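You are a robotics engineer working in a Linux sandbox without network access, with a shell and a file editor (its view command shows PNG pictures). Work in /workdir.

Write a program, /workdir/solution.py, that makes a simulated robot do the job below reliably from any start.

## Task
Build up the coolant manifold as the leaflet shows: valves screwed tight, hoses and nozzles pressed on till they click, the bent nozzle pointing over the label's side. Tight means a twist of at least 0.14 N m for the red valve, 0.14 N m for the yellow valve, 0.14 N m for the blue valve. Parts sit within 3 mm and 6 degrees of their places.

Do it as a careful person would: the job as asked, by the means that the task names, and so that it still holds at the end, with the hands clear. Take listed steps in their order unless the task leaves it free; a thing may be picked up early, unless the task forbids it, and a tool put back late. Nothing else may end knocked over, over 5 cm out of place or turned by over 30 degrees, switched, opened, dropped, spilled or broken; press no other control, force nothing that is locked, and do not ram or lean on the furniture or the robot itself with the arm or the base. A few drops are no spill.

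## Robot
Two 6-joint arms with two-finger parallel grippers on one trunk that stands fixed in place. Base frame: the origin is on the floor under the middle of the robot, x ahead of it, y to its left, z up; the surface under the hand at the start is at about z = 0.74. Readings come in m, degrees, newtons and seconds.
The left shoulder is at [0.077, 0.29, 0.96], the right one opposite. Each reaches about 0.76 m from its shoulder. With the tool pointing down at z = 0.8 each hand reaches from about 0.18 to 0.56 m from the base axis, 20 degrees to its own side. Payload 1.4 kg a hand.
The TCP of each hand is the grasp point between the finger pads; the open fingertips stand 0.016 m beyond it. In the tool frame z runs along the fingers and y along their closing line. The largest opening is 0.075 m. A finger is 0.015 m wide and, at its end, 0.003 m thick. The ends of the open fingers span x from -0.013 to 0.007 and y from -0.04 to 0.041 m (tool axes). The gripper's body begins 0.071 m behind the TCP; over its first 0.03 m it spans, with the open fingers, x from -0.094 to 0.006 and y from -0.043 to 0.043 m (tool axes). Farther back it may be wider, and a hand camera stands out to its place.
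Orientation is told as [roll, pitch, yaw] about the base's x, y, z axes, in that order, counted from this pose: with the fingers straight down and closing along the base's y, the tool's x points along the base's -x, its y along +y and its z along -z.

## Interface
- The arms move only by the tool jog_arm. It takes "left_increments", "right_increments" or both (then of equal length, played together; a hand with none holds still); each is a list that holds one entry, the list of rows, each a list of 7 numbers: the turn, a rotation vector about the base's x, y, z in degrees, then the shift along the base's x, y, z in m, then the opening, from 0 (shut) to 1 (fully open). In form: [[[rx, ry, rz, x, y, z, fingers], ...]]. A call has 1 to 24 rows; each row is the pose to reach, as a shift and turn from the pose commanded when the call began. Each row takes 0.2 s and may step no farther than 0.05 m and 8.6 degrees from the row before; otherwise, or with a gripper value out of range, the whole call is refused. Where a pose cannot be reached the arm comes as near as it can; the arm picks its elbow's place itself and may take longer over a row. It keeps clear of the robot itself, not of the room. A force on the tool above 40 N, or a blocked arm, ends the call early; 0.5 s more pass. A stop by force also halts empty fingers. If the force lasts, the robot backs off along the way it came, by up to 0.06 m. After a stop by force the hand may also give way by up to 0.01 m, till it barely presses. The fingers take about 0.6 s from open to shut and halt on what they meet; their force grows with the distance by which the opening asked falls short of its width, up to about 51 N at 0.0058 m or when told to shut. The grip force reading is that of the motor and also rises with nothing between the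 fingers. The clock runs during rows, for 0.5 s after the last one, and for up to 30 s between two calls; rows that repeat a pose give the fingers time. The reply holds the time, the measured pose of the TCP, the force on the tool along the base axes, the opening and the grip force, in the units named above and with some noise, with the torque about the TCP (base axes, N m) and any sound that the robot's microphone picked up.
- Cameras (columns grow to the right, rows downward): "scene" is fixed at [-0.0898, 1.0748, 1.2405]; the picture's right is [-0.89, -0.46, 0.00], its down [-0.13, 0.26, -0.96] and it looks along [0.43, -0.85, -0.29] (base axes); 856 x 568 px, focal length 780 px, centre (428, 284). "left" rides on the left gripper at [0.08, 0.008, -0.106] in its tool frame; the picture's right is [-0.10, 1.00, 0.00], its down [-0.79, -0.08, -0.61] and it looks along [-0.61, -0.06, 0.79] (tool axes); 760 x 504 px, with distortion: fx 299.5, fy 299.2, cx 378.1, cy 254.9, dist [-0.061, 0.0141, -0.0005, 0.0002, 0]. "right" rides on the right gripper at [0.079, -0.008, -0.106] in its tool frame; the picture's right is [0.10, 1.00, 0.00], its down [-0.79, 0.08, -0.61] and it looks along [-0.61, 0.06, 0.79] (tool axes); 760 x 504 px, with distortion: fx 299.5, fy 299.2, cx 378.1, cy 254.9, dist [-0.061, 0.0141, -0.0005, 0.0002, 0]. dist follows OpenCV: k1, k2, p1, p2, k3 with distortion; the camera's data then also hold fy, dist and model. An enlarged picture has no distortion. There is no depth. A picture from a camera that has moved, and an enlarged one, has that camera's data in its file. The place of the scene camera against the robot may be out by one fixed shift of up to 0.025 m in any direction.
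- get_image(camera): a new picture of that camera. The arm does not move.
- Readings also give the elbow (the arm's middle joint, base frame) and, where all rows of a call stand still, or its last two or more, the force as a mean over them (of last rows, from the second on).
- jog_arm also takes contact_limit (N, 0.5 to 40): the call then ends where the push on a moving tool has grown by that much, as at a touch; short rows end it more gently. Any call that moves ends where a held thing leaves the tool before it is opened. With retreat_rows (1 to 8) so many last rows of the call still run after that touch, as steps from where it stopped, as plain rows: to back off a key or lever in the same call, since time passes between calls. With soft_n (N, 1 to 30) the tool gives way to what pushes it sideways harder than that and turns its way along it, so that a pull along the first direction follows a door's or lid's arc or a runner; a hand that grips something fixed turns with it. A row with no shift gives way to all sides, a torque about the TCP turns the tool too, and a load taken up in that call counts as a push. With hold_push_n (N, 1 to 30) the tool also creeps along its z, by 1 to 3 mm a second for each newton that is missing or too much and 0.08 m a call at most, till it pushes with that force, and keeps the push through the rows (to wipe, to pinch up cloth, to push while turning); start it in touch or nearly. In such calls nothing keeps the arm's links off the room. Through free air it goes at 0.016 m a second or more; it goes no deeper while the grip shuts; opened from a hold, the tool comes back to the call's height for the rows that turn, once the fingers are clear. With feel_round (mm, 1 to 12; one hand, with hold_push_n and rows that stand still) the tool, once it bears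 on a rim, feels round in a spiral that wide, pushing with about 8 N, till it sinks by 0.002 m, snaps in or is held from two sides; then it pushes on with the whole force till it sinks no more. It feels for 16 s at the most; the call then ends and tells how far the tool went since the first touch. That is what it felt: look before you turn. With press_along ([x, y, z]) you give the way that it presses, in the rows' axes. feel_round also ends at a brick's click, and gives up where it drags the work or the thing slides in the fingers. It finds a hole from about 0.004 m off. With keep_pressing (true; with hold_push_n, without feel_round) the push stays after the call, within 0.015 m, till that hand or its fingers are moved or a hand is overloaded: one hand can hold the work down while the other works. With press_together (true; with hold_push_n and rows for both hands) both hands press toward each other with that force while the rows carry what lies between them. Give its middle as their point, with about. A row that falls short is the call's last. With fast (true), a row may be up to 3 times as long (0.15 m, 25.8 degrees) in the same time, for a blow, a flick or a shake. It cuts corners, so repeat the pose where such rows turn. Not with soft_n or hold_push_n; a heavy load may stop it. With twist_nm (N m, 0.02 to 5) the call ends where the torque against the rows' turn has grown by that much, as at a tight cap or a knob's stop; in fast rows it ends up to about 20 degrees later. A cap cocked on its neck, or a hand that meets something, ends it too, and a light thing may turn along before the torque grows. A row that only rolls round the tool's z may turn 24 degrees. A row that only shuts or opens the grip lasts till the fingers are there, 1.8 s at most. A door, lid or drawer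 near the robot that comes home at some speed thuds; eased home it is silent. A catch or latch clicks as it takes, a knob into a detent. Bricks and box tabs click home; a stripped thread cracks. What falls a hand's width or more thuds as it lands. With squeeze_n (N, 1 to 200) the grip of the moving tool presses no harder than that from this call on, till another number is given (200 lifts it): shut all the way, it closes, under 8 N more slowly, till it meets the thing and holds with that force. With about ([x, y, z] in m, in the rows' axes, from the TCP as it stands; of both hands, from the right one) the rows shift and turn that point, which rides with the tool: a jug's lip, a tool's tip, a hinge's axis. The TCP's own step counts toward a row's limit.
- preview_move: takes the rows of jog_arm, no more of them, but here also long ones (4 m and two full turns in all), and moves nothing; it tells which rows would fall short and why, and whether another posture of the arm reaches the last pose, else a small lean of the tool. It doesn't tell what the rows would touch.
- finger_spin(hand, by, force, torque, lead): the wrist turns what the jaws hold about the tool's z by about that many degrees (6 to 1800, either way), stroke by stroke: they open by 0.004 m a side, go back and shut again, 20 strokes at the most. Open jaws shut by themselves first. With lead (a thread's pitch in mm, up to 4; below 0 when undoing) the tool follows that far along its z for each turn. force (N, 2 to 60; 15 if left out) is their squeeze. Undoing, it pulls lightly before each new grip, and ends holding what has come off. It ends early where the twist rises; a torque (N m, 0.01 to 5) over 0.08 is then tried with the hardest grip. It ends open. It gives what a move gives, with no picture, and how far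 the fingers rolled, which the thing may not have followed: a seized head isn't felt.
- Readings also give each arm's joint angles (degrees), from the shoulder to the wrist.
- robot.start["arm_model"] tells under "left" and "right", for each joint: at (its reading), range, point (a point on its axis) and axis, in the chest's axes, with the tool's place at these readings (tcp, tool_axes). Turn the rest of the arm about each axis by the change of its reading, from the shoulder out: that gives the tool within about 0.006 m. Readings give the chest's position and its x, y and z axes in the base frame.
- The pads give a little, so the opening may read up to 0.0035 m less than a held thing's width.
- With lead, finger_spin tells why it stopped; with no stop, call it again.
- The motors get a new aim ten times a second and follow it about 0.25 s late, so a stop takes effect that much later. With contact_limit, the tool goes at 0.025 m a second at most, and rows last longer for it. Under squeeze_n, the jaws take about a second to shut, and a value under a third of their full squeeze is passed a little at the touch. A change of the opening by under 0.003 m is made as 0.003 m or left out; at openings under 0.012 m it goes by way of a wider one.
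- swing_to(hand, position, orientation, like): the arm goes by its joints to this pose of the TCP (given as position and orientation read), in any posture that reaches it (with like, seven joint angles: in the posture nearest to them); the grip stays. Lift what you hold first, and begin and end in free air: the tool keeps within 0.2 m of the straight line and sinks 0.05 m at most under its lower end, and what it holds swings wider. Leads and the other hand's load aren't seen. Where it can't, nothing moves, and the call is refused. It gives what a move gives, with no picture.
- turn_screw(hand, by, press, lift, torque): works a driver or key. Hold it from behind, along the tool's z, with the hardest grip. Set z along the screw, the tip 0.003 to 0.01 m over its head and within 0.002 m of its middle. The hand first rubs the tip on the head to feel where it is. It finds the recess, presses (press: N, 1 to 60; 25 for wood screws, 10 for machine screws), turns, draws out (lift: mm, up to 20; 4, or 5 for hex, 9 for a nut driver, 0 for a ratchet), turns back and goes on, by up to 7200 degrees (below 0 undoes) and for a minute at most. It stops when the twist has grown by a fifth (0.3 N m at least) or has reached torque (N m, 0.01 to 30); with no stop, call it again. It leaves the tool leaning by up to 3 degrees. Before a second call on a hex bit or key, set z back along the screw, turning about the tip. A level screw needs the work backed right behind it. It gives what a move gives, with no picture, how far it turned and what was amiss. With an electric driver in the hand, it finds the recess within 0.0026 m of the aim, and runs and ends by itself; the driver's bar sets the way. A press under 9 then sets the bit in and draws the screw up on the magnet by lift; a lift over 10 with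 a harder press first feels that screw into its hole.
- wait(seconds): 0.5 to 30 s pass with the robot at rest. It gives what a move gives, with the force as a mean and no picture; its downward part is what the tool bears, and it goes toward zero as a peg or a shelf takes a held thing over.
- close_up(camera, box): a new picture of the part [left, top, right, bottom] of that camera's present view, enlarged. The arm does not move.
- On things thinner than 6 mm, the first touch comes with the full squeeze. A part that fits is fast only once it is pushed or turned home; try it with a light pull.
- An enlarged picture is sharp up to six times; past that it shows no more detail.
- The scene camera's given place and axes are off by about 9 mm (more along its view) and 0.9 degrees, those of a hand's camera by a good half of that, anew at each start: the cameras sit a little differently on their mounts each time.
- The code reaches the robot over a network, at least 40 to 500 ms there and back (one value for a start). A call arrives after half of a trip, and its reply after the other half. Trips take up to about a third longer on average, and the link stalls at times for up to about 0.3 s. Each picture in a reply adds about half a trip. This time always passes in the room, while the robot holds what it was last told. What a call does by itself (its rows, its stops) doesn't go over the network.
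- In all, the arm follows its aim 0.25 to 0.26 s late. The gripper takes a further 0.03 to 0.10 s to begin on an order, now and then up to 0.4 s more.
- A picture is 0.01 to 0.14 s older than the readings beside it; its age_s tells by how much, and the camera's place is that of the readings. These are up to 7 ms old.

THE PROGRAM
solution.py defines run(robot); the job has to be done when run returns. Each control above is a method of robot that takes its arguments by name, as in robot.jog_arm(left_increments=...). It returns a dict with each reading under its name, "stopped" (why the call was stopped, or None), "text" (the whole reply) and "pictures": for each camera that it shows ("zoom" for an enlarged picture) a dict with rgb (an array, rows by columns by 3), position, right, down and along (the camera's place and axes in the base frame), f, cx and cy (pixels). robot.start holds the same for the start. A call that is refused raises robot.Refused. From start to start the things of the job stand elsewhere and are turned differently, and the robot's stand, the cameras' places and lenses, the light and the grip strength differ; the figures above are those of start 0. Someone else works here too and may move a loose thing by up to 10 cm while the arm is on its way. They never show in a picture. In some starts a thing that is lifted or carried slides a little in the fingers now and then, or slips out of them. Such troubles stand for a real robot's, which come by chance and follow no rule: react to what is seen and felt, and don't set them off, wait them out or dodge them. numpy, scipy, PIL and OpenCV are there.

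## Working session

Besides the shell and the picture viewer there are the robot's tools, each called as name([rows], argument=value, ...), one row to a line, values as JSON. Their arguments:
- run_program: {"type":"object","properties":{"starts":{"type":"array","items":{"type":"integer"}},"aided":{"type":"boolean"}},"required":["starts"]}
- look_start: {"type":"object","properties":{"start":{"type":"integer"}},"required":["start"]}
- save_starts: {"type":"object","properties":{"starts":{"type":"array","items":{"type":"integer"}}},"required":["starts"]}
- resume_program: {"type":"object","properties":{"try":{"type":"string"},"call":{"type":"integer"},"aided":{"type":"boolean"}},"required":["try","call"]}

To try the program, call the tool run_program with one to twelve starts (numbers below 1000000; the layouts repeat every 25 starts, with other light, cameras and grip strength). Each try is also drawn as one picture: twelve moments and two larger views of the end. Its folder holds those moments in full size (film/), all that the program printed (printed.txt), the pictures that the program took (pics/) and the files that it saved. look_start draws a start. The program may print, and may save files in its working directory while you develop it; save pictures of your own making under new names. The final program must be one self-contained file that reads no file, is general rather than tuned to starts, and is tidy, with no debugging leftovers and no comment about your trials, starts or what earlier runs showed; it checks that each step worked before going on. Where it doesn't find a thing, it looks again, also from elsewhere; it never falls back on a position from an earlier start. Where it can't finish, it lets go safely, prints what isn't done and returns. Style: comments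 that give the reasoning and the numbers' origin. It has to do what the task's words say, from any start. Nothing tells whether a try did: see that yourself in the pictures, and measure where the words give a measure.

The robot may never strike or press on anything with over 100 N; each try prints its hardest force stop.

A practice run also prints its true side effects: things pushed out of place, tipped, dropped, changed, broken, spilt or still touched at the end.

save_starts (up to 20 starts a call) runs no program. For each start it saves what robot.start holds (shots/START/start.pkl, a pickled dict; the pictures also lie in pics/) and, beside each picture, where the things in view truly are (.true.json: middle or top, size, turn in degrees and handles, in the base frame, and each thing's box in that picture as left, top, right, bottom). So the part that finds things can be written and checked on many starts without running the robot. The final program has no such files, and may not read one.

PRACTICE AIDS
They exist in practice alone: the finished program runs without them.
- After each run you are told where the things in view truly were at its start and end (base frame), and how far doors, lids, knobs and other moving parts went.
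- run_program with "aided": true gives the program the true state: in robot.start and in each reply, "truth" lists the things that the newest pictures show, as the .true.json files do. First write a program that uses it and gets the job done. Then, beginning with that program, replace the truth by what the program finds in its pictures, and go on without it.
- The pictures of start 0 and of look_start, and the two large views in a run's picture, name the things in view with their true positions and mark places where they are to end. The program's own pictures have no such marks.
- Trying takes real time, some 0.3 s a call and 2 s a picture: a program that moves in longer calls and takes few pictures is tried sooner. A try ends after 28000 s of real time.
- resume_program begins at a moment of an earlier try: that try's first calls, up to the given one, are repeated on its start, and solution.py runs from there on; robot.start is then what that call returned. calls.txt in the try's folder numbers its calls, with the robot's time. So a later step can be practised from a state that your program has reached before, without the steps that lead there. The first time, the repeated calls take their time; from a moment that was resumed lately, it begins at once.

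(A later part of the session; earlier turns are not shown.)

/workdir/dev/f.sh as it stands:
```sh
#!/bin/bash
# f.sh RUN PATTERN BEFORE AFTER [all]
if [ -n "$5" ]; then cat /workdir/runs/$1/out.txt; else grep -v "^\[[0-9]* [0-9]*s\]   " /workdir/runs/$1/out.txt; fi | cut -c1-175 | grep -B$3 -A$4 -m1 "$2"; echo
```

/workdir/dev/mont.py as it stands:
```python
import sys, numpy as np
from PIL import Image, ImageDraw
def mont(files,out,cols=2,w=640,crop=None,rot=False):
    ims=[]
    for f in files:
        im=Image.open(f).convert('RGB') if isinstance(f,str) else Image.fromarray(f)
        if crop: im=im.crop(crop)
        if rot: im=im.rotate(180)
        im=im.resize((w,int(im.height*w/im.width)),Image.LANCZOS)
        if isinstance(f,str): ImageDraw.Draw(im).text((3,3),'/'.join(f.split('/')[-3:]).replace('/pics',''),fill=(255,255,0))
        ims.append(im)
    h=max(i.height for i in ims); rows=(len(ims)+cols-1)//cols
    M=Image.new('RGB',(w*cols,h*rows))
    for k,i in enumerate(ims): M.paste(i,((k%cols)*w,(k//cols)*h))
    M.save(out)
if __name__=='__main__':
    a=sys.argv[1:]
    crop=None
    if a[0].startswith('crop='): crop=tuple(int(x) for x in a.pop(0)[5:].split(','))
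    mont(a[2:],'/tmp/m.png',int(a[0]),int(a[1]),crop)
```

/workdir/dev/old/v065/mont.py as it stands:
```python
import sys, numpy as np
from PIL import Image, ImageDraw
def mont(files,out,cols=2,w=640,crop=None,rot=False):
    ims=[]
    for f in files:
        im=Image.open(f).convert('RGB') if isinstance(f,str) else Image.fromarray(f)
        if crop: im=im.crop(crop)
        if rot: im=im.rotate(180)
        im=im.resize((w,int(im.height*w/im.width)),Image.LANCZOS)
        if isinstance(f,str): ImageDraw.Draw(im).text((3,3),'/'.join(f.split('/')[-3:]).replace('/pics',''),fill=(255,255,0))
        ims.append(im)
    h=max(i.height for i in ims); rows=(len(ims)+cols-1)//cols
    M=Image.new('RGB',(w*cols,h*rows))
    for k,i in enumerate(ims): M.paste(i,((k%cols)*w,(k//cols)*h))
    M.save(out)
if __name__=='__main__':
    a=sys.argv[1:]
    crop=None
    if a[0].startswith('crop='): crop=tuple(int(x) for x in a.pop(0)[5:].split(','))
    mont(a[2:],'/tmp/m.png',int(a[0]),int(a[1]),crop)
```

run_program(starts=[800,801,804,805,808,820,848,837])

```text
start 800: the program ran to its end; ended at 1518 s after 755 calls; force stops 0; side effects: none; picture: runs/070_start800/film.png
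truly, at the start (base frame, m): red valve middle [0.535, 0.257, 0.753], turned -179.0 degrees; long jointed hose middle [0.586, -0.301, 0.798], turned -105.0 degrees; jet nozzle middle [0.587, 0.022, 0.748], turned -7.0 degrees; yellow valve middle [0.597, 0.369, 0.753], turned -52.0 degrees; short jointed hose middle [0.407, -0.34, 0.751], turned -60.0 degrees; fan nozzle middle [0.288, -0.252, 0.749], turned -90.0 degrees; blue valve middle [0.565, 0.169, 0.753], turned 63.0 degrees; medium jointed hose middle [0.43, -0.017, 0.751], turned -55.0 degrees; bent nozzle middle [0.586, -0.052, 0.749], turned 165.0 degrees; valve block middle [0.47, 0.33, 0.748], turned -90.0 degrees; hose board middle [0.602, -0.243, 0.751], turned -105.0 degrees
truly, at the end (base frame, m): red valve middle [0.48, 0.145, 0.804], turned 99.0 degrees; long jointed hose middle [0.48, 0.145, 0.868], turned 4.0 degrees; jet nozzle middle [0.48, 0.145, 0.924], turned -152.0 degrees; yellow valve middle [0.48, 0.07, 0.804], turned 150.0 degrees; short jointed hose middle [0.48, 0.07, 0.852], turned -147.0 degrees; fan nozzle middle [0.481, 0.07, 0.892], turned 91.0 degrees; blue valve middle [0.48, -0.005, 0.804], turned -174.0 degrees; medium jointed hose middle [0.48, -0.005, 0.86], turned -144.0 degrees; bent nozzle middle [0.474, -0.005, 0.905], turned -91.0 degrees; valve block middle [0.47, 0.33, 0.748], turned -90.0 degrees; hose board middle [0.599, -0.244, 0.751], turned -107.0 degrees
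Trying again: the short hose came off at a light pull.
All nine parts are fitted and checked.

start 801: the program ran to its end; ended at 1177 s after 618 calls; force stops 0; side effects: none; picture: runs/070_start801/film.png
truly, at the start (base frame, m): red valve middle [0.38, -0.048, 0.753], turned -149.0 degrees; long jointed hose middle [0.586, -0.424, 0.798], turned -97.0 degrees; jet nozzle middle [0.378, -0.147, 0.748], turned 92.0 degrees; yellow valve middle [0.616, 0.014, 0.753], turned 125.0 degrees; short jointed hose middle [0.555, -0.273, 0.755], turned -130.0 degrees; fan nozzle middle [0.39, -0.329, 0.749], turned -64.0 degrees; blue valve middle [0.437, 0.022, 0.753], turned -101.0 degrees; medium jointed hose middle [0.604, -0.204, 0.751], turned 153.0 degrees; bent nozzle middle [0.681, -0.457, 0.749], turned 130.0 degrees; hose board middle [0.593, -0.365, 0.751], turned -97.0 degrees; valve block middle [0.52, 0.18, 0.748], turned -90.0 degrees
truly, at the end (base frame, m): red valve middle [0.53, -0.005, 0.804], turned 174.0 degrees; jet nozzle middle [0.53, -0.005, 0.924], turned 137.0 degrees; yellow valve middle [0.53, -0.08, 0.804], turned -142.0 degrees; short jointed hose middle [0.53, -0.08, 0.852], turned -141.0 degrees; fan nozzle middle [0.53, -0.08, 0.891], turned 90.0 degrees; blue valve middle [0.53, -0.155, 0.804], turned 143.0 degrees; medium jointed hose middle [0.53, -0.155, 0.86], turned -153.0 degrees; bent nozzle middle [0.525, -0.155, 0.905], turned -91.0 degrees; scrap tray middle [0.51, 0.41, 0.754], turned -90.0 degrees; hose board middle [0.592, -0.365, 0.751], turned -97.0 degrees; valve block middle [0.52, 0.18, 0.748], turned -90.0 degrees
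All nine parts are fitted and checked.

start 804: the program ran to its end; ended at 1264 s after 660 calls; force stops 0; side effects: none; picture: runs/070_start804/film.png
truly, at the start (base frame, m): red valve middle [0.62, -0.205, 0.753], turned -20.0 degrees; long jointed hose middle [0.638, -0.405, 0.798], turned -91.0 degrees; jet nozzle middle [0.538, -0.293, 0.748], turned -85.0 degrees; yellow valve middle [0.577, 0.006, 0.753], turned -149.0 degrees; short jointed hose middle [0.449, -0.011, 0.751], turned -62.0 degrees; fan nozzle middle [0.511, -0.489, 0.749], turned -26.0 degrees; blue valve middle [0.36, 0.171, 0.753], turned 141.0 degrees; medium jointed hose middle [0.683, -0.375, 0.76], turned 44.0 degrees; bent nozzle middle [0.462, -0.133, 0.749], turned 104.0 degrees; valve block middle [0.52, 0.18, 0.748], turned -90.0 degrees; hose board middle [0.639, -0.345, 0.751], turned -91.0 degrees
truly, at the end (base frame, m): red valve middle [0.53, -0.005, 0.804], turned -138.0 degrees; long jointed hose middle [0.53, -0.005, 0.868], turned -59.0 degrees; yellow valve middle [0.53, -0.08, 0.804], turned 96.0 degrees; short jointed hose middle [0.53, -0.08, 0.852], turned 60.0 degrees; fan nozzle middle [0.529, -0.08, 0.891], turned 90.0 degrees; blue valve middle [0.53, -0.155, 0.804], turned 177.0 degrees; medium jointed hose middle [0.53, -0.155, 0.86], turned -125.0 degrees; bent nozzle middle [0.525, -0.155, 0.905], turned -88.0 degrees; scrap tray middle [0.51, 0.41, 0.754], turned -90.0 degrees; valve block middle [0.52, 0.18, 0.748], turned -90.0 degrees
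Trying again: the short hose is not where it was.
All nine parts are fitted and checked.

start 805: the program ran to its end; ended at 1428 s after 767 calls; force stops 0; side effects: none; picture: runs/070_start805/film.png
truly, at the start (base frame, m): red valve middle [0.386, 0.048, 0.753], turned 46.0 degrees; long jointed hose middle [0.6, -0.399, 0.798], turned -86.0 degrees; jet nozzle middle [0.555, -0.189, 0.748], turned -36.0 degrees; yellow valve middle [0.381, 0.184, 0.753], turned 40.0 degrees; short jointed hose middle [0.493, -0.278, 0.751], turned 45.0 degrees; fan nozzle middle [0.7, -0.328, 0.749], turned 162.0 degrees; blue valve middle [0.384, -0.068, 0.753], turned 169.0 degrees; medium jointed hose middle [0.558, -0.461, 0.751], turned 9.0 degrees; bent nozzle middle [0.595, -0.103, 0.749], turned 169.0 degrees; valve block middle [0.47, 0.18, 0.748], turned -90.0 degrees; hose board middle [0.596, -0.339, 0.751], turned -86.0 degrees
truly, at the end (base frame, m): red valve middle [0.48, -0.005, 0.804], turned 114.0 degrees; long jointed hose middle [0.48, -0.005, 0.868], turned -44.0 degrees; jet nozzle middle [0.48, -0.005, 0.924], turned -161.0 degrees; yellow valve middle [0.48, -0.08, 0.804], turned -177.0 degrees; short jointed hose middle [0.48, -0.08, 0.852], turned 33.0 degrees; fan nozzle middle [0.48, -0.08, 0.891], turned -90.0 degrees; blue valve middle [0.48, -0.155, 0.804], turned 49.0 degrees; medium jointed hose middle [0.48, -0.155, 0.86], turned -148.0 degrees; bent nozzle middle [0.475, -0.155, 0.905], turned -90.0 degrees; cone head middle [0.44, 0.57, 0.784], turned -90.0 degrees; scrap tray middle [0.46, 0.41, 0.754], turned -90.0 degrees; hose board middle [0.594, -0.339, 0.751], turned -87.0 degrees; valve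 block middle [0.47, 0.18, 0.748], turned -90.0 degrees
Trying again: the blue valve no longer stands on its seat.
Trying again: the short hose is not in the fingers.
Trying again: the fan nozzle is harder to take than it seemed.
All nine parts are fitted and checked.

start 808: the program ran to its end; ended at 1487 s after 611 calls; force stops 0; side effects: none; picture: runs/070_start808/film.png
truly, at the start (base frame, m): red valve middle [0.585, 0.248, 0.753], turned -75.0 degrees; long jointed hose middle [0.558, -0.319, 0.798], turned -90.0 degrees; jet nozzle middle [0.374, -0.038, 0.748], turned 118.0 degrees; yellow valve middle [0.536, -0.035, 0.753], turned -119.0 degrees; short jointed hose middle [0.648, -0.366, 0.751], turned -121.0 degrees; fan nozzle middle [0.596, -0.124, 0.749], turned 51.0 degrees; blue valve middle [0.521, 0.086, 0.753], turned 134.0 degrees; medium jointed hose middle [0.45, -0.436, 0.751], turned 143.0 degrees; bent nozzle middle [0.407, -0.272, 0.749], turned -174.0 degrees; valve block middle [0.47, 0.23, 0.748], turned -90.0 degrees
truly, at the end (base frame, m): red valve middle [0.48, 0.045, 0.804], turned -110.0 degrees; long jointed hose middle [0.55, -0.128, 0.786], turned -68.0 degrees; jet nozzle middle [0.374, -0.038, 0.748], turned 118.0 degrees; yellow valve middle [0.48, -0.03, 0.804], turned 139.0 degrees; short jointed hose middle [0.648, -0.366, 0.751], turned -121.0 degrees; fan nozzle middle [0.323, -0.198, 0.749], turned -164.0 degrees; blue valve middle [0.48, -0.105, 0.804], turned -172.0 degrees; medium jointed hose middle [0.473, 0.04, 0.861], turned -141.0 degrees; bent nozzle middle [0.407, -0.272, 0.749], turned -174.0 degrees; valve block middle [0.472, 0.232, 0.748], turned -89.0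 degrees; hose board middle [0.557, -0.258, 0.751], turned -90.0 degrees
Trying again: the red valve is not in the fingers.
Trying again: the long hose is not in the fingers.
Trying again: the long hose no longer stands on its seat.
Trying again: the long hose is not where it was.
Trying again: the long hose is not where it was.
Trying again: the long hose is not where it was.
Trying again: the long hose is not where it was.
Trying again: the long hose is not where it was.
Trying again: the long hose is not where it was.
Trying again: the long hose is nowhere to be seen.
Trying again: the long hose is not where it was.
Trying again: the long hose is not where it was.
Trying again: the long hose is nowhere to be seen.
Trying again: the long hose is not where it was.
Trying again: the long hose is not where it was.
Trying again: the long hose lies otherwise than it seemed to.
Trying again: the long hose is not where it was.
Not done: the long hose, the short hose, the medium hose, the jet nozzle, the fan nozzle, the bent nozzle.

start 820: the program ran to its end; ended at 511 s after 253 calls; force stops 0; side effects: none; picture: runs/070_start820/film.png
truly, at the start (base frame, m): red valve middle [0.491, 0.228, 0.753], turned 127.0 degrees; long jointed hose middle [0.554, -0.273, 0.798], turned -98.0 degrees; jet nozzle middle [0.481, -0.23, 0.748], turned 132.0 degrees; yellow valve middle [0.411, 0.07, 0.753], turned 125.0 degrees; short jointed hose middle [0.591, 0.044, 0.751], turned -114.0 degrees; fan nozzle middle [0.372, -0.058, 0.749], turned 68.0 degrees; blue valve middle [0.553, 0.274, 0.753], turned -33.0 degrees; medium jointed hose middle [0.619, -0.303, 0.751], turned -61.0 degrees; bent nozzle middle [0.41, -0.22, 0.749], turned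 -61.0 degrees; valve block middle [0.47, 0.33, 0.748], turned -90.0 degrees
truly, at the end (base frame, m): red valve middle [0.48, 0.145, 0.804], turned -119.0 degrees; long jointed hose middle [0.554, -0.273, 0.798], turned -98.0 degrees; jet nozzle middle [0.481, -0.23, 0.748], turned 132.0 degrees; yellow valve middle [0.475, 0.03, 0.783], turned 136.0 degrees; short jointed hose middle [0.591, 0.044, 0.751], turned -114.0 degrees; fan nozzle middle [0.372, -0.058, 0.749], turned 68.0 degrees; blue valve middle [0.553, 0.274, 0.753], turned -33.0 degrees; medium jointed hose middle [0.619, -0.303, 0.751], turned -61.0 degrees; bent nozzle middle [0.41, -0.22, 0.749], turned -61.0 degrees; valve block middle [0.465, 0.338, 0.748], turned -92.0 degrees; hose board middle [0.563, -0.214, 0.751], turned -98.0 degrees
Trying again: the yellow valve is not in the fingers.
Trying again: the yellow valve is nowhere to be seen.
Trying again: the yellow valve is nowhere to be seen.
Trying again: the yellow valve is nowhere to be seen.
Not done: the yellow valve, the blue valve, the long hose, the short hose, the medium hose, the jet nozzle, the fan nozzle, the bent nozzle.

start 848: the program ran to its end; ended at 1248 s after 684 calls; force stops 0; side effects: none; picture: runs/070_start848/film.png
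truly, at the start (base frame, m): red valve middle [0.429, 0.174, 0.753], turned -73.0 degrees; long jointed hose middle [0.678, -0.088, 0.798], turned -107.0 degrees; jet nozzle middle [0.729, -0.234, 0.748], turned -63.0 degrees; yellow valve middle [0.565, 0.092, 0.753], turned -56.0 degrees; short jointed hose middle [0.553, 0.031, 0.751], turned -116.0 degrees; fan nozzle middle [0.372, -0.128, 0.749], turned -171.0 degrees; blue valve middle [0.325, 0.12, 0.753], turned -175.0 degrees; medium jointed hose middle [0.431, 0.087, 0.751], turned 71.0 degrees; bent nozzle middle [0.346, 0.026, 0.749], turned -86.0 degrees; valve block middle [0.47, 0.43, 0.748], turned -90.0 degrees
truly, at the end (base frame, m): red valve middle [0.48, 0.245, 0.804], turned -177.0 degrees; long jointed hose middle [0.48, 0.245, 0.868], turned -67.0 degrees; jet nozzle middle [0.48, 0.245, 0.924], turned -5.0 degrees; yellow valve middle [0.48, 0.17, 0.804], turned 150.0 degrees; short jointed hose middle [0.48, 0.17, 0.852], turned 147.0 degrees; fan nozzle middle [0.48, 0.17, 0.891], turned 90.0 degrees; blue valve middle [0.48, 0.095, 0.804], turned 160.0 degrees; medium jointed hose middle [0.48, 0.095, 0.86], turned 151.0 degrees; bent nozzle middle [0.474, 0.095, 0.905], turned -91.0 degrees; valve block middle [0.47, 0.43, 0.748], turned -90.0 degrees; scrap tray middle [0.46, 0.66, 0.754], turned -90.0 degrees
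Trying again: the jet nozzle is not in the fingers.
All nine parts are fitted and checked.

start 837: the program ran to its end; ended at 1291 s after 680 calls; force stops 0; side effects: none; picture: runs/070_start837/film.png
truly, at the start (base frame, m): red valve middle [0.327, 0.057, 0.753], turned -28.0 degrees; long jointed hose middle [0.58, -0.36, 0.798], turned -90.0 degrees; jet nozzle middle [0.679, -0.255, 0.748], turned -26.0 degrees; yellow valve middle [0.608, 0.297, 0.753], turned 22.0 degrees; short jointed hose middle [0.444, 0.045, 0.751], turned 90.0 degrees; fan nozzle middle [0.511, -0.466, 0.749], turned 3.0 degrees; blue valve middle [0.589, 0.126, 0.753], turned 175.0 degrees; medium jointed hose middle [0.571, -0.016, 0.751], turned 13.0 degrees; bent nozzle middle [0.407, -0.148, 0.749], turned 178.0 degrees; valve block middle [0.47, 0.23, 0.748], turned -90.0 degrees; hose board middle [0.58, -0.3, 0.751], turned -90.0 degrees; scrap tray middle [0.46, 0.46, 0.754], turned -90.0 degrees
truly, at the end (base frame, m): red valve middle [0.48, 0.045, 0.804], turned 100.0 degrees; long jointed hose middle [0.48, 0.045, 0.868], turned 22.0 degrees; jet nozzle middle [0.48, 0.045, 0.924], turned -125.0 degrees; yellow valve middle [0.48, -0.03, 0.804], turned 94.0 degrees; short jointed hose middle [0.48, -0.03, 0.852], turned 136.0 degrees; fan nozzle middle [0.481, -0.03, 0.891], turned 92.0 degrees; blue valve middle [0.48, -0.105, 0.804], turned 132.0 degrees; medium jointed hose middle [0.48, -0.105, 0.86], turned 163.0 degrees; bent nozzle middle [0.475, -0.105, 0.905], turned -92.0 degrees; scrap tray middle [0.46, 0.46, 0.754], turned -90.0 degrees; cone head middle [0.44, 0.62, 0.784], turned -90.0 degrees; valve block middle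 [0.47, 0.23, 0.748], turned -90.0 degrees; rusty bearing middle [0.54, 0.63, 0.746], turned -90.0 degrees; hose board middle [0.58, -0.3, 0.751], turned -90.0 degrees
All nine parts are fitted and checked.
```

```bash
cd /workdir/dev; ./f.sh 070_start808 "long hose is not in the fingers" 12 90; ./f.sh 070_start820 "yellow valve is not in the fingers" 5 12;  ls ../runs/070_start820 | grep "^v[12]" | tr '\n' ' '
```

```text
[317 727s] held blue valve 0.89 [ 0.5  0.   0.  -3.1 -0.   0. ] gap 0.0205
[321 732s] held blue valve 0.89 [ 0.1  0.   0.   0.  -0.   0. ] gap 0.0205
[330 744s] screw blue valve right 5.0 135.0 -85.0
[333 750s] gauge [0.88 0.74 1.  ] [0.5 0.2 4.3] [ 0.  -0.   5.1] tilt 0.4 turn 19.0
[337 755s] gauge [0.85 0.74 1.  ] [0.8 0.2 4. ] [ 0.1 -0.1  4.9] tilt 0.4 turn 19.0
[369 855s] gauge [0.86 0.73 1.  ] [ 0.8  0.2 -1. ] [ 0.1 -0.1 -0.1] tilt 0.4 turn 19.0
[370 858s] next long hose 2.5 15
[372 864s] sight long hose True [0.8  0.99 0.87] [ 1.4 -2.1 -1.8] tilt 1 z 794.3
[372 864s] pick long hose right cost 2.7 gap 0.036 slant 0 lean 45 skew 0 q [  2.  42. 105.  -9.  15.  16.]
[379 876s] held long hose 0.98 [ 0.2  0.  -0.5 -0.6  0.9  0.1] gap 0.0213
[379 876s] put long hose [0.17] [60.]
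[380 879s] STOP stopped in row 10 (right hand): the held thing left the tool; the commanded pose is now the measured one [27. 33. 89. 17.  3.  3.]
[380 879s] TROUBLE the long hose is not in the fingers
[382 882s] travel missed [ 0.04  0.03 -2.47 -0.13 -0.16  1.08] [ 0.1 -0.3  1.6]
[392 900s] travel missed [ 0.36  0.47 -3.03  0.55 -0.35  0.82] [ 0.  -0.5  0.5]
[405 933s] found long hose [ 449.03 -428.4   751.29] [ -86.43 -370.9  -149.71] [  0.83   0.75 320.33]
[405 933s] next long hose 10.8 15
[407 946s] travel missed [ 0.21  0.46 -0.05  2.29 -0.04  0.68] [-2.4  1.5 -0.1]
[410 949s] doubt False [-0.68  0.6   0.25]
[410 949s] doubt True [-0.68  0.6   0.25]
[410 949s] sight long hose False [-0.68  0.6   0.25] [ 1.7 -1.2 -0.7] tilt 92 z 750.6
[410 949s] pick long hose right cost 10.8 gap 0.036 slant 0 lean 85 skew 0 q [-20.  59.  70.  57.  -2.  17.]
[418 962s] held long hose 0.47 [-0.   0.   0.2  1.8  1.4  0. ] gap 0.0215
[418 962s] put long hose [3.54] [40.]
[420 970s] travel missed [ 0.41  0.16 -0.19  1.25 -1.23  0.11] [0.3 0.1 1.1]
[425 975s] held long hose 0.41 [ 0.1 -0.   0.   0.1  0.  -0. ] gap 0.0213
[429 980s] held long hose 0.41 [ 0.2 -0.   0.   0.1  0.  -0. ] gap 0.0213
[437 990s] above long hose right 25.0 40.0 5.0 75.0
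[439 997s] travel missed [ 0.04 -0.71 -0.17 -1.08 -0.01 -0.06] [-0.2 -0.4 -0.3]
[442 999s] gauge failed 0.4067796610169492 0.21031366
[442 999s] TROUBLE the long hose no longer stands on its seat
[447 1011s] found long hose [ 548.46 -115.59  794.59] [  63.17 -161.57  -66.19] [  0.65   0.99 521.62]
[447 1011s] next long hose 0.9 15
[450 1022s] doubt False [0.54 0.36 0.93]
[450 1022s] doubt True [0.93 0.5  1.  ]
[450 1022s] sight long hose False [0.92 0.52 1.  ] [ 14.8  33.9 -40. ] tilt 94 z 754.6
[450 1022s] TROUBLE the long hose is not where it was
[453 1030s] travel missed [ 0.17  0.51 -2.58  0.42  0.37 -0.05] [-0.6  0.6  1.6]
[456 1033s] found long hose [ 542.88 -123.9   798.31] [-5.58 -8.31  3.72] [  0.76   1.   422.72]
[456 1033s] next long hose 1.1 15
[458 1040s] doubt False [0.42 0.21 0.87]
[458 1040s] doubt True [0.49 0.27 0.93]
[458 1040s] sight long hose False [0.6  0.35 0.94] [13.1 -8.2 -5.3] tilt 8 z 793.0
[458 1040s] TROUBLE the long hose is not where it was
[462 1048s] found long hose [528.61  70.92 797.91] [-14.27 194.82  -0.4 ] [  0.92   0.65 207.26]
[462 1048s] next long hose 3.4 15
[465 1059s] doubt False [-0.5   0.19  0.88]
[465 1059s] doubt True [-0.54  0.14  0.88]
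[465 1059s] sight long hose False [-0.54  0.14  0.88] [ 18.  -10.2  -1.2] tilt 3 z 796.7
[465 1059s] TROUBLE the long hose is not where it was
[466 1063s] travel missed [ 0.19  0.14 -0.76  0.66  0.6   2.15] [ 0.  -0.2 -0.9]
[470 1068s] travel missed [ 0.3   0.45 -0.37  0.68  0.79  2.1 ] [ 2.  -0.4  0.3]
[473 1070s] found long hose [ 538.22 -114.24  797.09] [   9.61 -185.16   -0.83] [  0.65   0.94 417.19]
[473 1070s] next long hose 3.4 15
[476 1083s] doubt False [0.41 0.24 0.89]
[476 1083s] doubt True [0.55 0.39 0.92]
[476 1083s] sight long hose False [0.57 0.41 0.91] [ 18.4 -13.6  -4.4] tilt 5 z 792.6
[476 1083s] TROUBLE the long hose is not where it was
[480 1090s] found long hose [530.3   71.23 798.78] [ -7.92 185.48   1.7 ] [  0.9    0.65 204.87]
[480 1090s] next long hose 3.8 15
[483 1102s] doubt False [0.96 0.23 0.85]
[483 1102s] doubt True [0.97 0.24 0.9 ]
[483 1102s] sight long hose False [0.98 0.31 0.92] [ -3.5 -16.2   2.7] tilt 8 z 801.5
[483 1102s] TROUBLE the long hose is not where it was
[486 1108s] travel missed [ 0.11 -0.15  0.19 -0.23  0.01  2.12] [-3.7  2.2 -1.5]
[489 1111s] found long hose [ 547.12 -116.34  795.88] [  16.82 -187.58   -2.9 ] [  0.64   0.98 511.51]
[489 1111s] next long hose 1.0 15
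[492 1123s] doubt False [0.45 0.24 0.91]
[492 1123s] doubt True [0.94 0.48 0.95]
[492 1123s] sight long hose False [0.93 0.5  0.95] [ 23.7  30.8 -43.4] tilt 91 z 752.5
[492 1123s] TROUBLE the long hose is not where it was
[495 1130s] travel missed [ 0.07 -0.14 -2.13  0.21  0.02  0.08] [-0.9  0.7  0.7]
[519 1221s] TROUBLE the long hose is nowhere to be seen
[524 1240s] found long hose [527.02  73.44 797.86] [-20.1  189.78   1.98] [  0.92   0.74 150.1 ]
[524 1240s] next long hose 3.9 15
[527 1253s] doubt False [0.96 0.25 0.82]
[527 1253s] doubt True [0.96 0.25 0.82]
[527 1253s] sight long hose False [0.96 0.25 0.82] [  0.7 -12.1   0. ] tilt 3 z 797.9
[527 1253s] TROUBLE the long hose is not where it was
[528 1257s] travel missed [0.21 0.09 0.59 0.13 0.41 1.96] [ 3.  -1.3  1.3]
[532 1262s] travel missed [-0.   -0.15  0.46  0.24  0.48  1.89] [ 1.6 -2.   1.8]
[535 1265s] found long hose [ 537.85 -110.66  797.31] [  10.83 -184.1    -0.55] [  0.64   0.96 450.79]
[535 1265s] next long hose 3.8 15
[538 1277s] doubt False [-0.05  0.1   0.9 ]
[538 1277s] doubt True [0.4  0.2  0.89]
[538 1277s] sight long hose False [0.54 0.37 0.9 ] [ 18.4 -19.6  -4.2] tilt 4 z 793.2
[538 1277s] TROUBLE the long hose is not where it was
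[539 1282s] travel missed [-0.03 -0.15  2.39 -0.36 -0.01 -0.03] [-0.5 -0.1 -1.7]
[545 1291s] travel missed [-0.24  0.12 -2.32  0.23 -0.06 -0.22] [-0.3 -0.6  0.8]
[553 1311s] travel missed [ 0.3   0.51 -2.73  0.52  0.04  0.22] [0.5 0.3 1.4]
[569 1375s] TROUBLE the long hose is nowhere to be seen
[574 1394s] found long hose [526.85  74.28 798.13] [-11.   184.94   0.81] [  0.92   0.72 145.99]
[574 1394s] next long hose 3.9 15
[576 1407s] travel missed [-0.63 -0.77 -0.31  0.31  0.   -0.23] [ 2.5 -1.7  0.1]
[579 1410s] doubt False [0.78 0.32 0.69]
[579 1410s] doubt True [0.79 0.38 0.69]
[579 1410s] sight long hose False [0.79 0.38 0.69] [-12.  -16.8  -1.6] tilt 4 z 796.6
[579 1410s] TROUBLE the long hose is not where it was
[582 1416s] travel missed [ 0.13  0.67 -0.19  0.54  0.32  1.92] [ 2.1 -1.5  1.4]
[585 1418s] found long hose [567.8   17.8  751.26] [ 40.95 -56.48 -46.87] [  0.89   0.69 170.73]
[585 1418s] next long hose None 15
[585 1418s] aside long hose 0.9 12.0
[587 1430s] doubt False [-1.    0.01  1.  ]

[166 342s] sight yellow valve True [0.8  0.98 1.  ] [ 7.1  1.4 -1.1] tilt 97 z 751.9
[166 342s] pick yellow valve left cost 2.8 gap 0.036 slant 0 lean 60 skew 0 q [-15.  45. 116.  29.  36. -74.]
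[172 351s] held yellow valve 1.0 [ 0.2 -0.  -0.  -0.7 -0.3 -0.1] gap 0.0205
[172 351s] put yellow valve [0.12] [330.]
[173 354s] STOP stopped in row 13 (left hand): the held thing left the tool; the commanded pose is now the measured one [-22.   0. 123.   4.  18. -33.]
[173 354s] TROUBLE the yellow valve is not in the fingers
[200 403s] TROUBLE the yellow valve is nowhere to be seen
[226 451s] TROUBLE the yellow valve is nowhere to be seen
[252 506s] TROUBLE the yellow valve is nowhere to be seen
[253 511s] Traceback (most recent call last):
  File "solution.py", line 2752, in run
    try: go(Rec(robot))
         ~~^^^^^^^^^^^^
  File "solution.py", line 2770, in go
    try: J.build()
         ~~~~~~~^^
  File "solution.py", line 2634, in build
    self.fit_part(kind)

v100_held.jpg v100_seat.jpg v105_seat.jpg v110_gauge.jpg v110_seat.jpg v113_gauge.jpg v113_seat.jpg v146_gauge.jpg v146_seat.jpg v149_sight.jpg v166_sight.jpg v172_held.jpg v176_search.jpg v178_search.jpg v180_search.jpg v182_search.jpg v184_search.jpg v186_search.jpg v190_search.jpg v192_search.jpg v194_search.jpg v196_search.jpg v198_search.jpg v200_search.jpg v203_search.jpg v205_search.jpg v207_search.jpg v209_search.jpg v211_search.jpg v213_search.jpg v216_search.jpg v218_search.jpg v220_search.jpg v222_search.jpg v224_search.jpg v226_search.jpg v229_search.jpg v231_search.jpg v233_search.jpg v235_search.jpg v237_search.jpg v239_search.jpg v242_search.jpg v244_search.jpg v246_search.jpg v248_search.jpg v250_search.jpg v252_search.jpg 
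```

View /workdir/runs/070_start808/film.png

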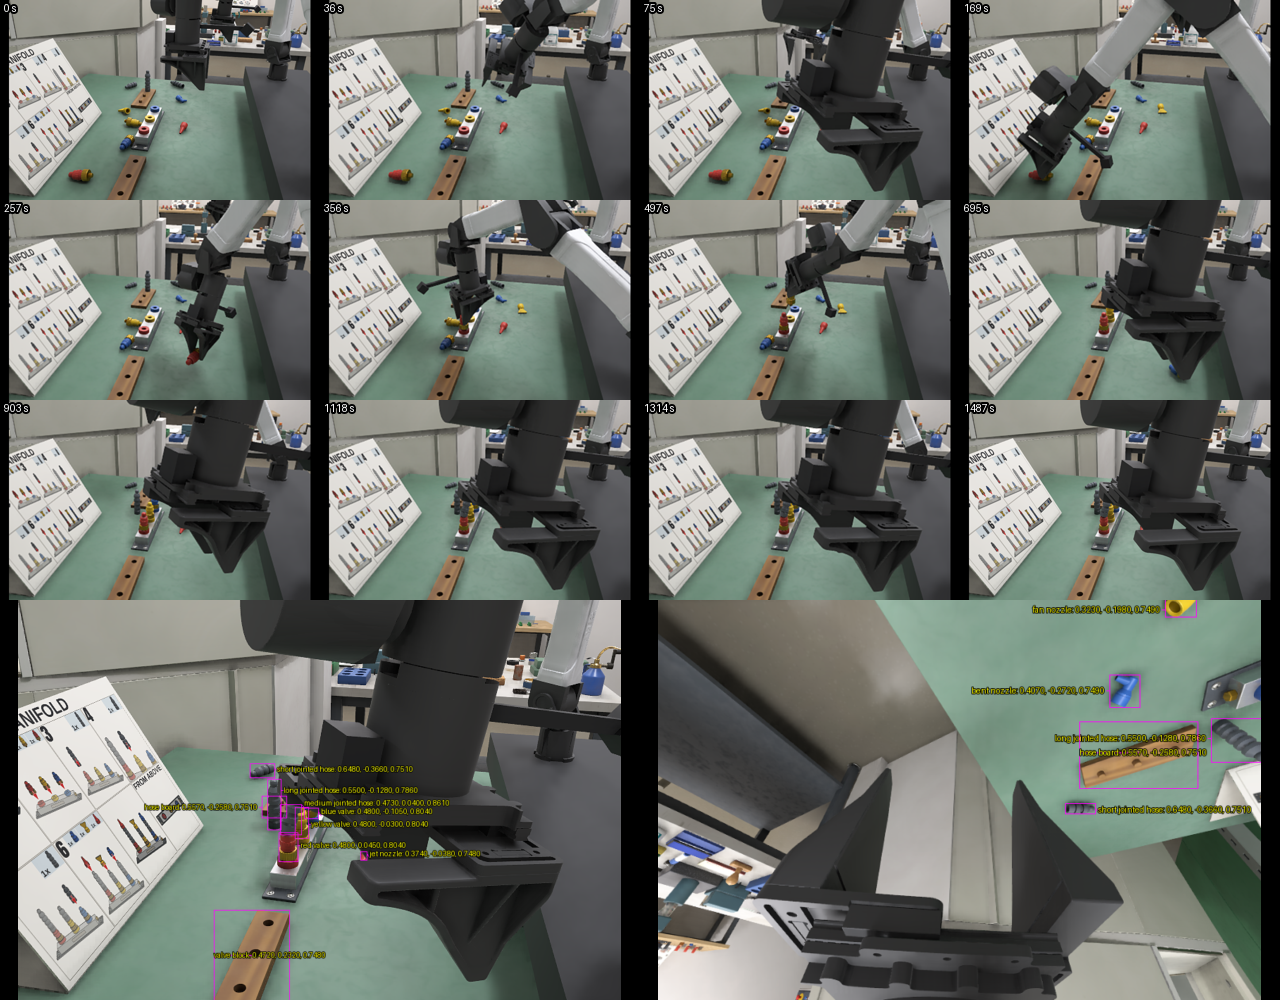

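```bash
cd /workdir; r=runs/070_start820; q=runs/070_start808; ls $q | grep -E "^v(38|39|40|41|44|45)" | tr '\n' ' '; python3 dev/mont.py 2 760 $r/v176_search.jpg $r/v178_search.jpg $r/v180_search.jpg $r/v190_search.jpg $q/v384_search.jpg $q/v418_held.jpg; sed -n 1,95p dev/vis.py
```

```text
v385_search.jpg v387_search.jpg v389_search.jpg v391_search.jpg v395_search.jpg v397_search.jpg v401_search.jpg v403_search.jpg v405_search.jpg v410_sight.jpg v418_held.jpg v442_gauge.jpg v442_seat.jpg v445_search.jpg v447_search.jpg v450_sight.jpg v452_search.jpg v456_search.jpg v458_sight.jpg from kin import *
#BEGIN

# ---- Pictures, and fitting outlines to them ------------------------------------------------------------------------------


def chroma(rgb):
    """Red and blue against green, in logarithms: shade leaves these alone, and a camera's colour cast only shifts them."""
    logs = np.log(rgb + 4.0)
    return logs[..., 0] - logs[..., 1], logs[..., 2] - logs[..., 1]


def likeness(rgb, colour, cast):
    """How much pixels look like a colour, from 0 to 1. Each range of hue and strength spans what that material shows from
    shadow to highlight, and fades out toward its neighbours."""
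    u, v = chroma(rgb)
    u, v = u - cast[0], v - cast[1]
    hue, strength = np.degrees(np.arctan2(v, u)), np.hypot(u, v)
    green = -(0.86 * u + 0.51 * v)
    if colour == 'red':
        return ramp(hue, -40, -28) * ramp(hue, 30, 15) * ramp(strength, 0.2, 0.5)
    if colour == 'yellow':
        return ramp(hue, -115, -100) * ramp(hue, -58, -68) * ramp(strength, 0.35, 0.7)
    if colour == 'brass':
        return ramp(hue, -115, -100) * ramp(hue, -40, -52) * ramp(strength, 0.35, 0.7)
    if colour == 'blue':
        return ramp(hue, 85, 105) * ramp(hue, 170, 150) * ramp(strength, 0.15, 0.35)
    if colour == 'wood':
        return ramp(hue, -76, -68) * ramp(hue, -28, -38) * ramp(strength, 0.15, 0.3) * ramp(strength, 1.3, 1.0)
    if colour == 'bench':
        return ramp(green, 0.09, 0.16) * ramp(np.abs(0.51 * u - 0.86 * v), 0.22, 0.12)
    return ramp(green, 0.18, 0.10) * ramp(strength, 0.28, 0.16)  # grey


def colour_cast(rgb):
    """A camera's cast, told by the green bench, which fills most of a hand's view and has a chroma of (-0.2, -0.12)."""
    smooth = cv2.blur(rgb.astype(np.float32), (3, 3))[::2, ::2]
    u, v = chroma(smooth)
    green = (u < -0.08) & (u > -0.45) & (v < -0.03) & (v > -0.4) & (smooth[..., 1] > 70)
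    return np.array([np.median(u[green]) + 0.2, np.median(v[green]) + 0.12])


class Picture:
    """A picture with its lens (OpenCV's model), and maps of its colours that are made when first needed."""

    def __init__(self, data, cast):
        self.rgb = data['rgb']
        self.smooth = cv2.GaussianBlur(self.rgb.astype(np.float32), (0, 0), 0.7)
        self.size = np.array(self.rgb.shape[1::-1])
        self.f = np.array([data['f'], data.get('fy', data['f'])])
        self.centre = np.array([data['cx'], data['cy']]) - 0.5
        self.dist = data.get('dist')
        self.cast = cast
        self.maps = {}

    def project(self, P):
        xy = P[..., :2] / np.maximum(P[..., 2:], 0.005)
        if self.dist is not None:
            k1, k2, p1, p2, _ = self.dist
            x, y = xy[..., 0], xy[..., 1]
            r2 = np.minimum(x * x + y * y, 3.0)
            s = 1 + k1 * r2 + k2 * r2 * r2
            xy = np.stack([x * s + 2 * p1 * x * y + p2 * (r2 + 2 * x * x),
                           y * s + 2 * p2 * x * y + p1 * (r2 + 2 * y * y)], -1)
        return xy * self.f + self.centre

    def ray(self, uv):
        """The inverse of project, at a depth of 1."""
        uv = np.asarray(uv, float)
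        xy = (uv - self.centre) / self.f
        for _ in range(6):
            P = np.concatenate([xy, np.ones_like(xy[..., :1])], -1)
            xy = xy + (uv - self.project(P)) / self.f
        return P

    def inside(self, uv, border=0):
        return ((uv >= border) & (uv <= self.size - 1 - border)).all(-1)

    def map(self, colour):
        if colour not in self.maps:
            self.maps[colour] = likeness(self.smooth, colour, self.cast).astype(np.float32)
        return self.maps[colour]

    @property
    def bench_level(self):
        """The bench's brightness, against which dark and bright things are told in any light."""
        return np.median(self.smooth[::4, ::4, 1][self.map('bench')[::4, ::4] > 0.5].tolist() or [120])


def sample(image, uv):
    uv = uv.astype(np.float32)
    return cv2.remap(image, uv[..., 0], uv[..., 1], cv2.INTER_LINEAR, borderMode=cv2.BORDER_REPLICATE)


def lathe(profile_mm, n=32):Traceback (most recent call last):
  File "/workdir/dev/mont.py", line 20, in <module>
    mont(a[2:],'/tmp/m.png',int(a[0]),int(a[1]),crop)
    ~~~~^^^^^^^^^^^^^^^^^^^^^^^^^^^^^^^^^^^^^^^^^^^^^
  File "/workdir/dev/mont.py", line 6, in mont
    im=Image.open(f).convert('RGB') if isinstance(f,str) else Image.fromarray(f)
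       ~~~~~~~~~~^^^
    fp = builtins.open(filename, "rb")
FileNotFoundError: [Errno 2] No such file or directory: 'runs/070_start808/v384_search.jpg'
```

View /tmp/m.png

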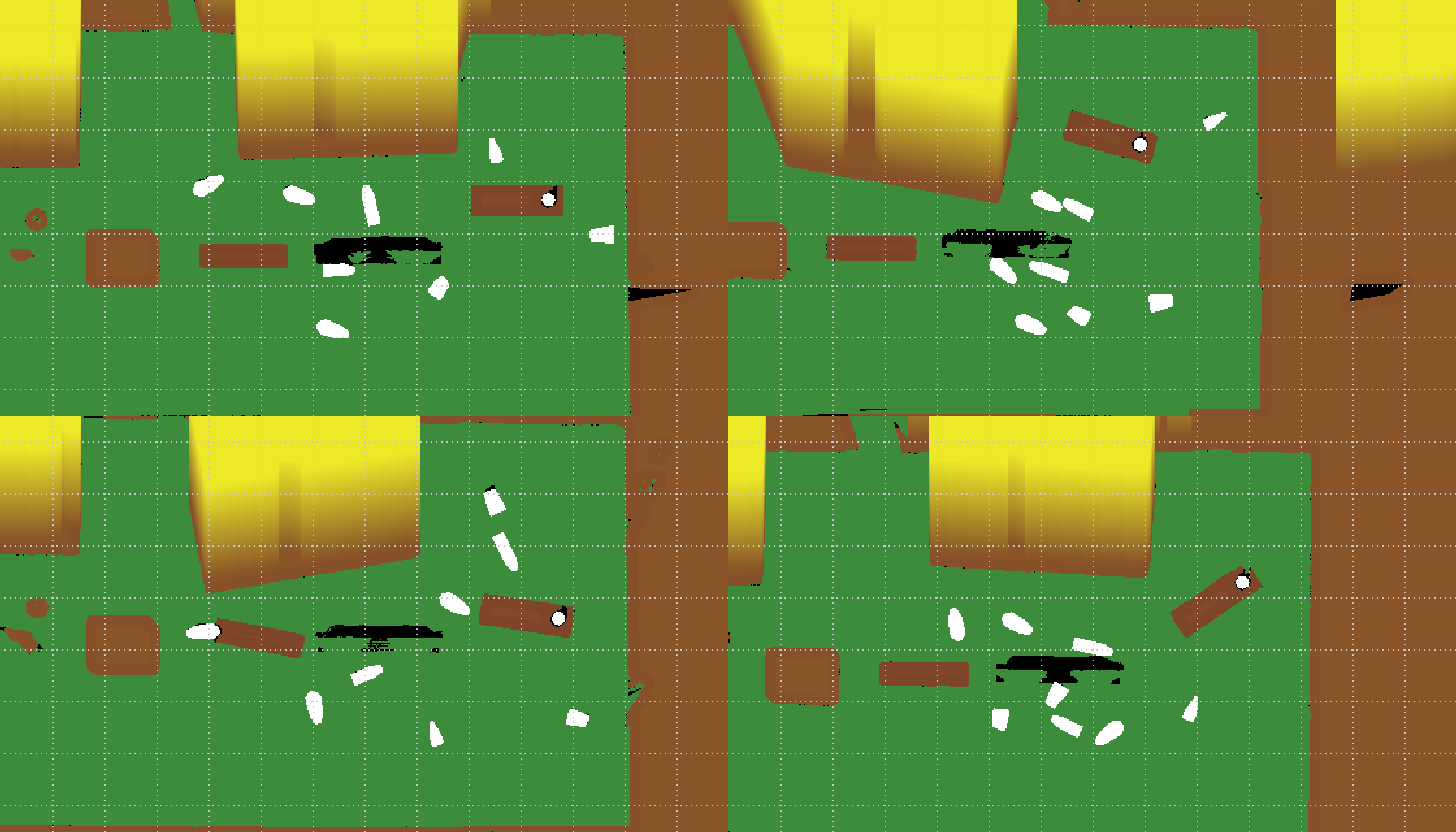

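```bash
cd /workdir; r=runs/070_start820; q=runs/070_start808; python3 dev/mont.py 2 760 $r/v176_search.jpg $r/v178_search.jpg $r/v180_search.jpg $r/v190_search.jpg $q/v385_search.jpg $q/v418_held.jpg; sed -n 108,231p dev/vis.py
```

```text
def placed(body, T):
    return [(apply(T, points), colour) for points, colour in body]


def draw(mask, uv, value=1):
    hull = cv2.convexHull(np.clip(uv, -4000, 4000).astype(np.float32))
    cv2.fillConvexPoly(mask, np.round(hull * 8).astype(np.int32), value, shift=3)


def grown(mask, pixels):
    return cv2.dilate(mask, cv2.getStructuringElement(cv2.MORPH_ELLIPSE, (2 * round(pixels) + 1,) * 2))


def silhouette(picture, body, X):
    mask = np.zeros(picture.rgb.shape[:2], np.uint8)
    for points, _ in body:
        P = apply(X, points)
        P = P[P[:, 2] > 0.01]
        if len(P) > 3:
            draw(mask, picture.project(P))
    return mask


def outline(picture, body, X, hidden):
    """Some 260 points on the body's visible outline, in its own frame, with their outward normals in the picture and their
    colours. A piece's rim counts only where just outside it there is neither the body nor a hidden pixel."""
    rims = []
    mask = silhouette(picture, body, X)
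    for points, colour in body:
        P = apply(X, points)
        if colour is None or P[:, 2].min() < 0.02:
            continue
        order = cv2.convexHull((P[:, :2] / P[:, 2:]).astype(np.float32), returnPoints=False).ravel()
        ring = points[np.append(order, order[0])]
        run = np.append(0, np.cumsum(norm(np.diff(picture.project(apply(X, ring)), axis=0), axis=1)))
        rims.append((ring, run, colour))
    spacing = max(2.0, min(8.0, sum(run[-1] for _, run, _ in rims) / 260))
    found = [np.zeros((0, 3)), np.zeros((0, 2)), np.zeros(0, 'U6')]
    for ring, run, colour in rims:
        at = np.arange(0.5 * spacing, run[-1], spacing)[:, None] + [0, -1, 1]
        P = np.stack([np.interp(at, run, ring[:, k], period=run[-1]) for k in range(3)], -1)
        uv = picture.project(apply(X, P.reshape(-1, 3))).reshape(-1, 3, 2)
        along = unit(uv[:, 2] - uv[:, 1] + 1e-9)
        normal = np.stack([along[:, 1], -along[:, 0]], -1)
        keep = picture.inside(uv[:, 0], 4)
        x, y = np.clip(np.round(uv[:, 0] + 2.2 * normal), 0, picture.size - 1).astype(int).T
        keep &= (mask[y, x] == 0) & (hidden[y, x] == 0)
        new = P[keep, 0], normal[keep], np.full(keep.sum(), colour, 'U6')
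        found = [np.concatenate(pair) for pair in zip(found, new)]
    return found


def find_edges(picture, uv, normal, colours, reach, per_mm):
    """For each outline point: how far along its normal the best edge lies, within reach pixels, and how sure that is. A
    good edge has the part's colour within 2 mm inside it, and not just outside it."""
    deep = int(np.clip(2 * per_mm, 3, 20))
    steps = np.arange(-reach - deep - 1, reach + deep + 2)
    line = uv[:, None] + steps[:, None] * normal[:, None]
    along = normal[:, None, ::-1] * [1, -1]
    rgb = sum(sample(picture.smooth, line + k * along) for k in (-1, 0, 1)) / 3
    # Grain grows with the root of the brightness, so slopes of that root count alike in light and shade.
    root = np.sqrt(rgb + 10)
    slope = norm(np.roll(root, -1, 1) - np.roll(root, 1, 1), axis=2)
    same = np.zeros(line.shape[:2])
    for colour in set(colours):
        same[colours == colour] = likeness(rgb[colours == colour], colour, picture.cast)

    def at(values, offset):
        return values[:, deep + 1 + offset:][:, :2 * reach + 1]

    def most(values, offsets):
        return np.maximum.reduce([at(values, k) for k in offsets])

    before, here, after = at(slope, -1), at(slope, 0), at(slope, 1)
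    sharp = np.maximum(here - np.minimum(at(slope, -3), at(slope, 3)), 0)
    coloured = (np.minimum(here / 1.2, 1 + here / 20) * (0.03 + most(same, range(-deep, -1)))
                * (1 - 0.93 * at(same, 3)))
    # Shadows and steel are grey, too. So a grey part's edge has to be sharp, with no other edge close outside it.
    plain = (np.minimum(sharp / 0.5, 1 + sharp / 20) * (0.25 + 0.75 * most(same, range(-deep, -1)))
             * (1 - 0.5 * at(same, 3)))
    if deep > 5:
        plain *= 1 - 0.6 * ramp(most(slope, range(4, deep * 2 // 3 + 1)), 0.3, 0.7)
    score = np.where((colours == 'grey')[:, None], plain, coloured)
    score *= (here >= before) & (here >= after) & (here > 0.2)
    offsets = np.arange(-reach, reach + 1)
    score *= np.exp(-0.75 * (offsets / reach) ** 2)
    best = score.argmax(1)
    rows = np.arange(len(best))
    # A parabola through the slope's peak places the edge between pixels.
    a, b, c = before[rows, best], here[rows, best], after[rows, best]
    shift = offsets[best] + np.clip(0.5 * (a - c) / np.minimum(a - 2 * b + c, -1e-6), -0.5, 0.5)
    return shift, np.minimum(score[rows, best] * 2.5, 1.0)


def edge_terms(picture, body, X, hidden, reach):
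    """For each outline point: how it moves with the six freedoms of the pose, how far it should, and its weight."""
    points, normal, colours = outline(picture, body, X, hidden)
    if not len(points):
        return np.zeros((0, 6)), np.zeros(0), np.zeros(0)
    uv = picture.project(apply(X, points))
    per_mm = picture.f[0] / np.median(apply(X, points)[:, 2]) / 1000
    shift, weight = find_edges(picture, uv, normal, colours, reach, per_mm)
    motions = [np.cross(axis, points) for axis in np.eye(3)] + list(np.eye(3))
    J = np.stack([((picture.project(apply(X, points + 1e-6 * m)) - uv) * normal).sum(1) / 1e-6 for m in motions], 1)
    return J, shift, weight


def fit(picture, hidden, body, X, covariance, reaches, X0=None):
    """Move the body from X till its outline lies on the picture's edges, seeking these within each of the reaches in
    turn. X0 (or X) is believed within this covariance, and stray edges count ever less (Geman-McClure weights).
    Gives the pose, its covariance, and the share of the outline that lies within 1.3 pixels of a sure edge."""
    X0 = X if X0 is None else X0
    prior = inv(covariance)
    for reach in reaches:
        J, shift, weight = edge_terms(picture, body, X, hidden, reach)
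        step, off = np.zeros(6), departure(X0, X)
        for scale in (reach, reach / 2, max(reach / 4, 0.7), max(reach / 6, 0.6)):
            w = weight / (1 + ((shift - J @ step) / scale) ** 2) ** 2 / max(2.0, reach / 2) ** 2
            H = (J.T * w) @ J + prior
            step = np.linalg.solve(H, (J.T * w) @ shift - prior @ off)
        X = nudge(X, step)
    good = (np.abs(shift - J @ step) < 1.3) & (weight > 0.3)
    return X, inv(H), good.sum() / max(len(good), 20)
#END
```

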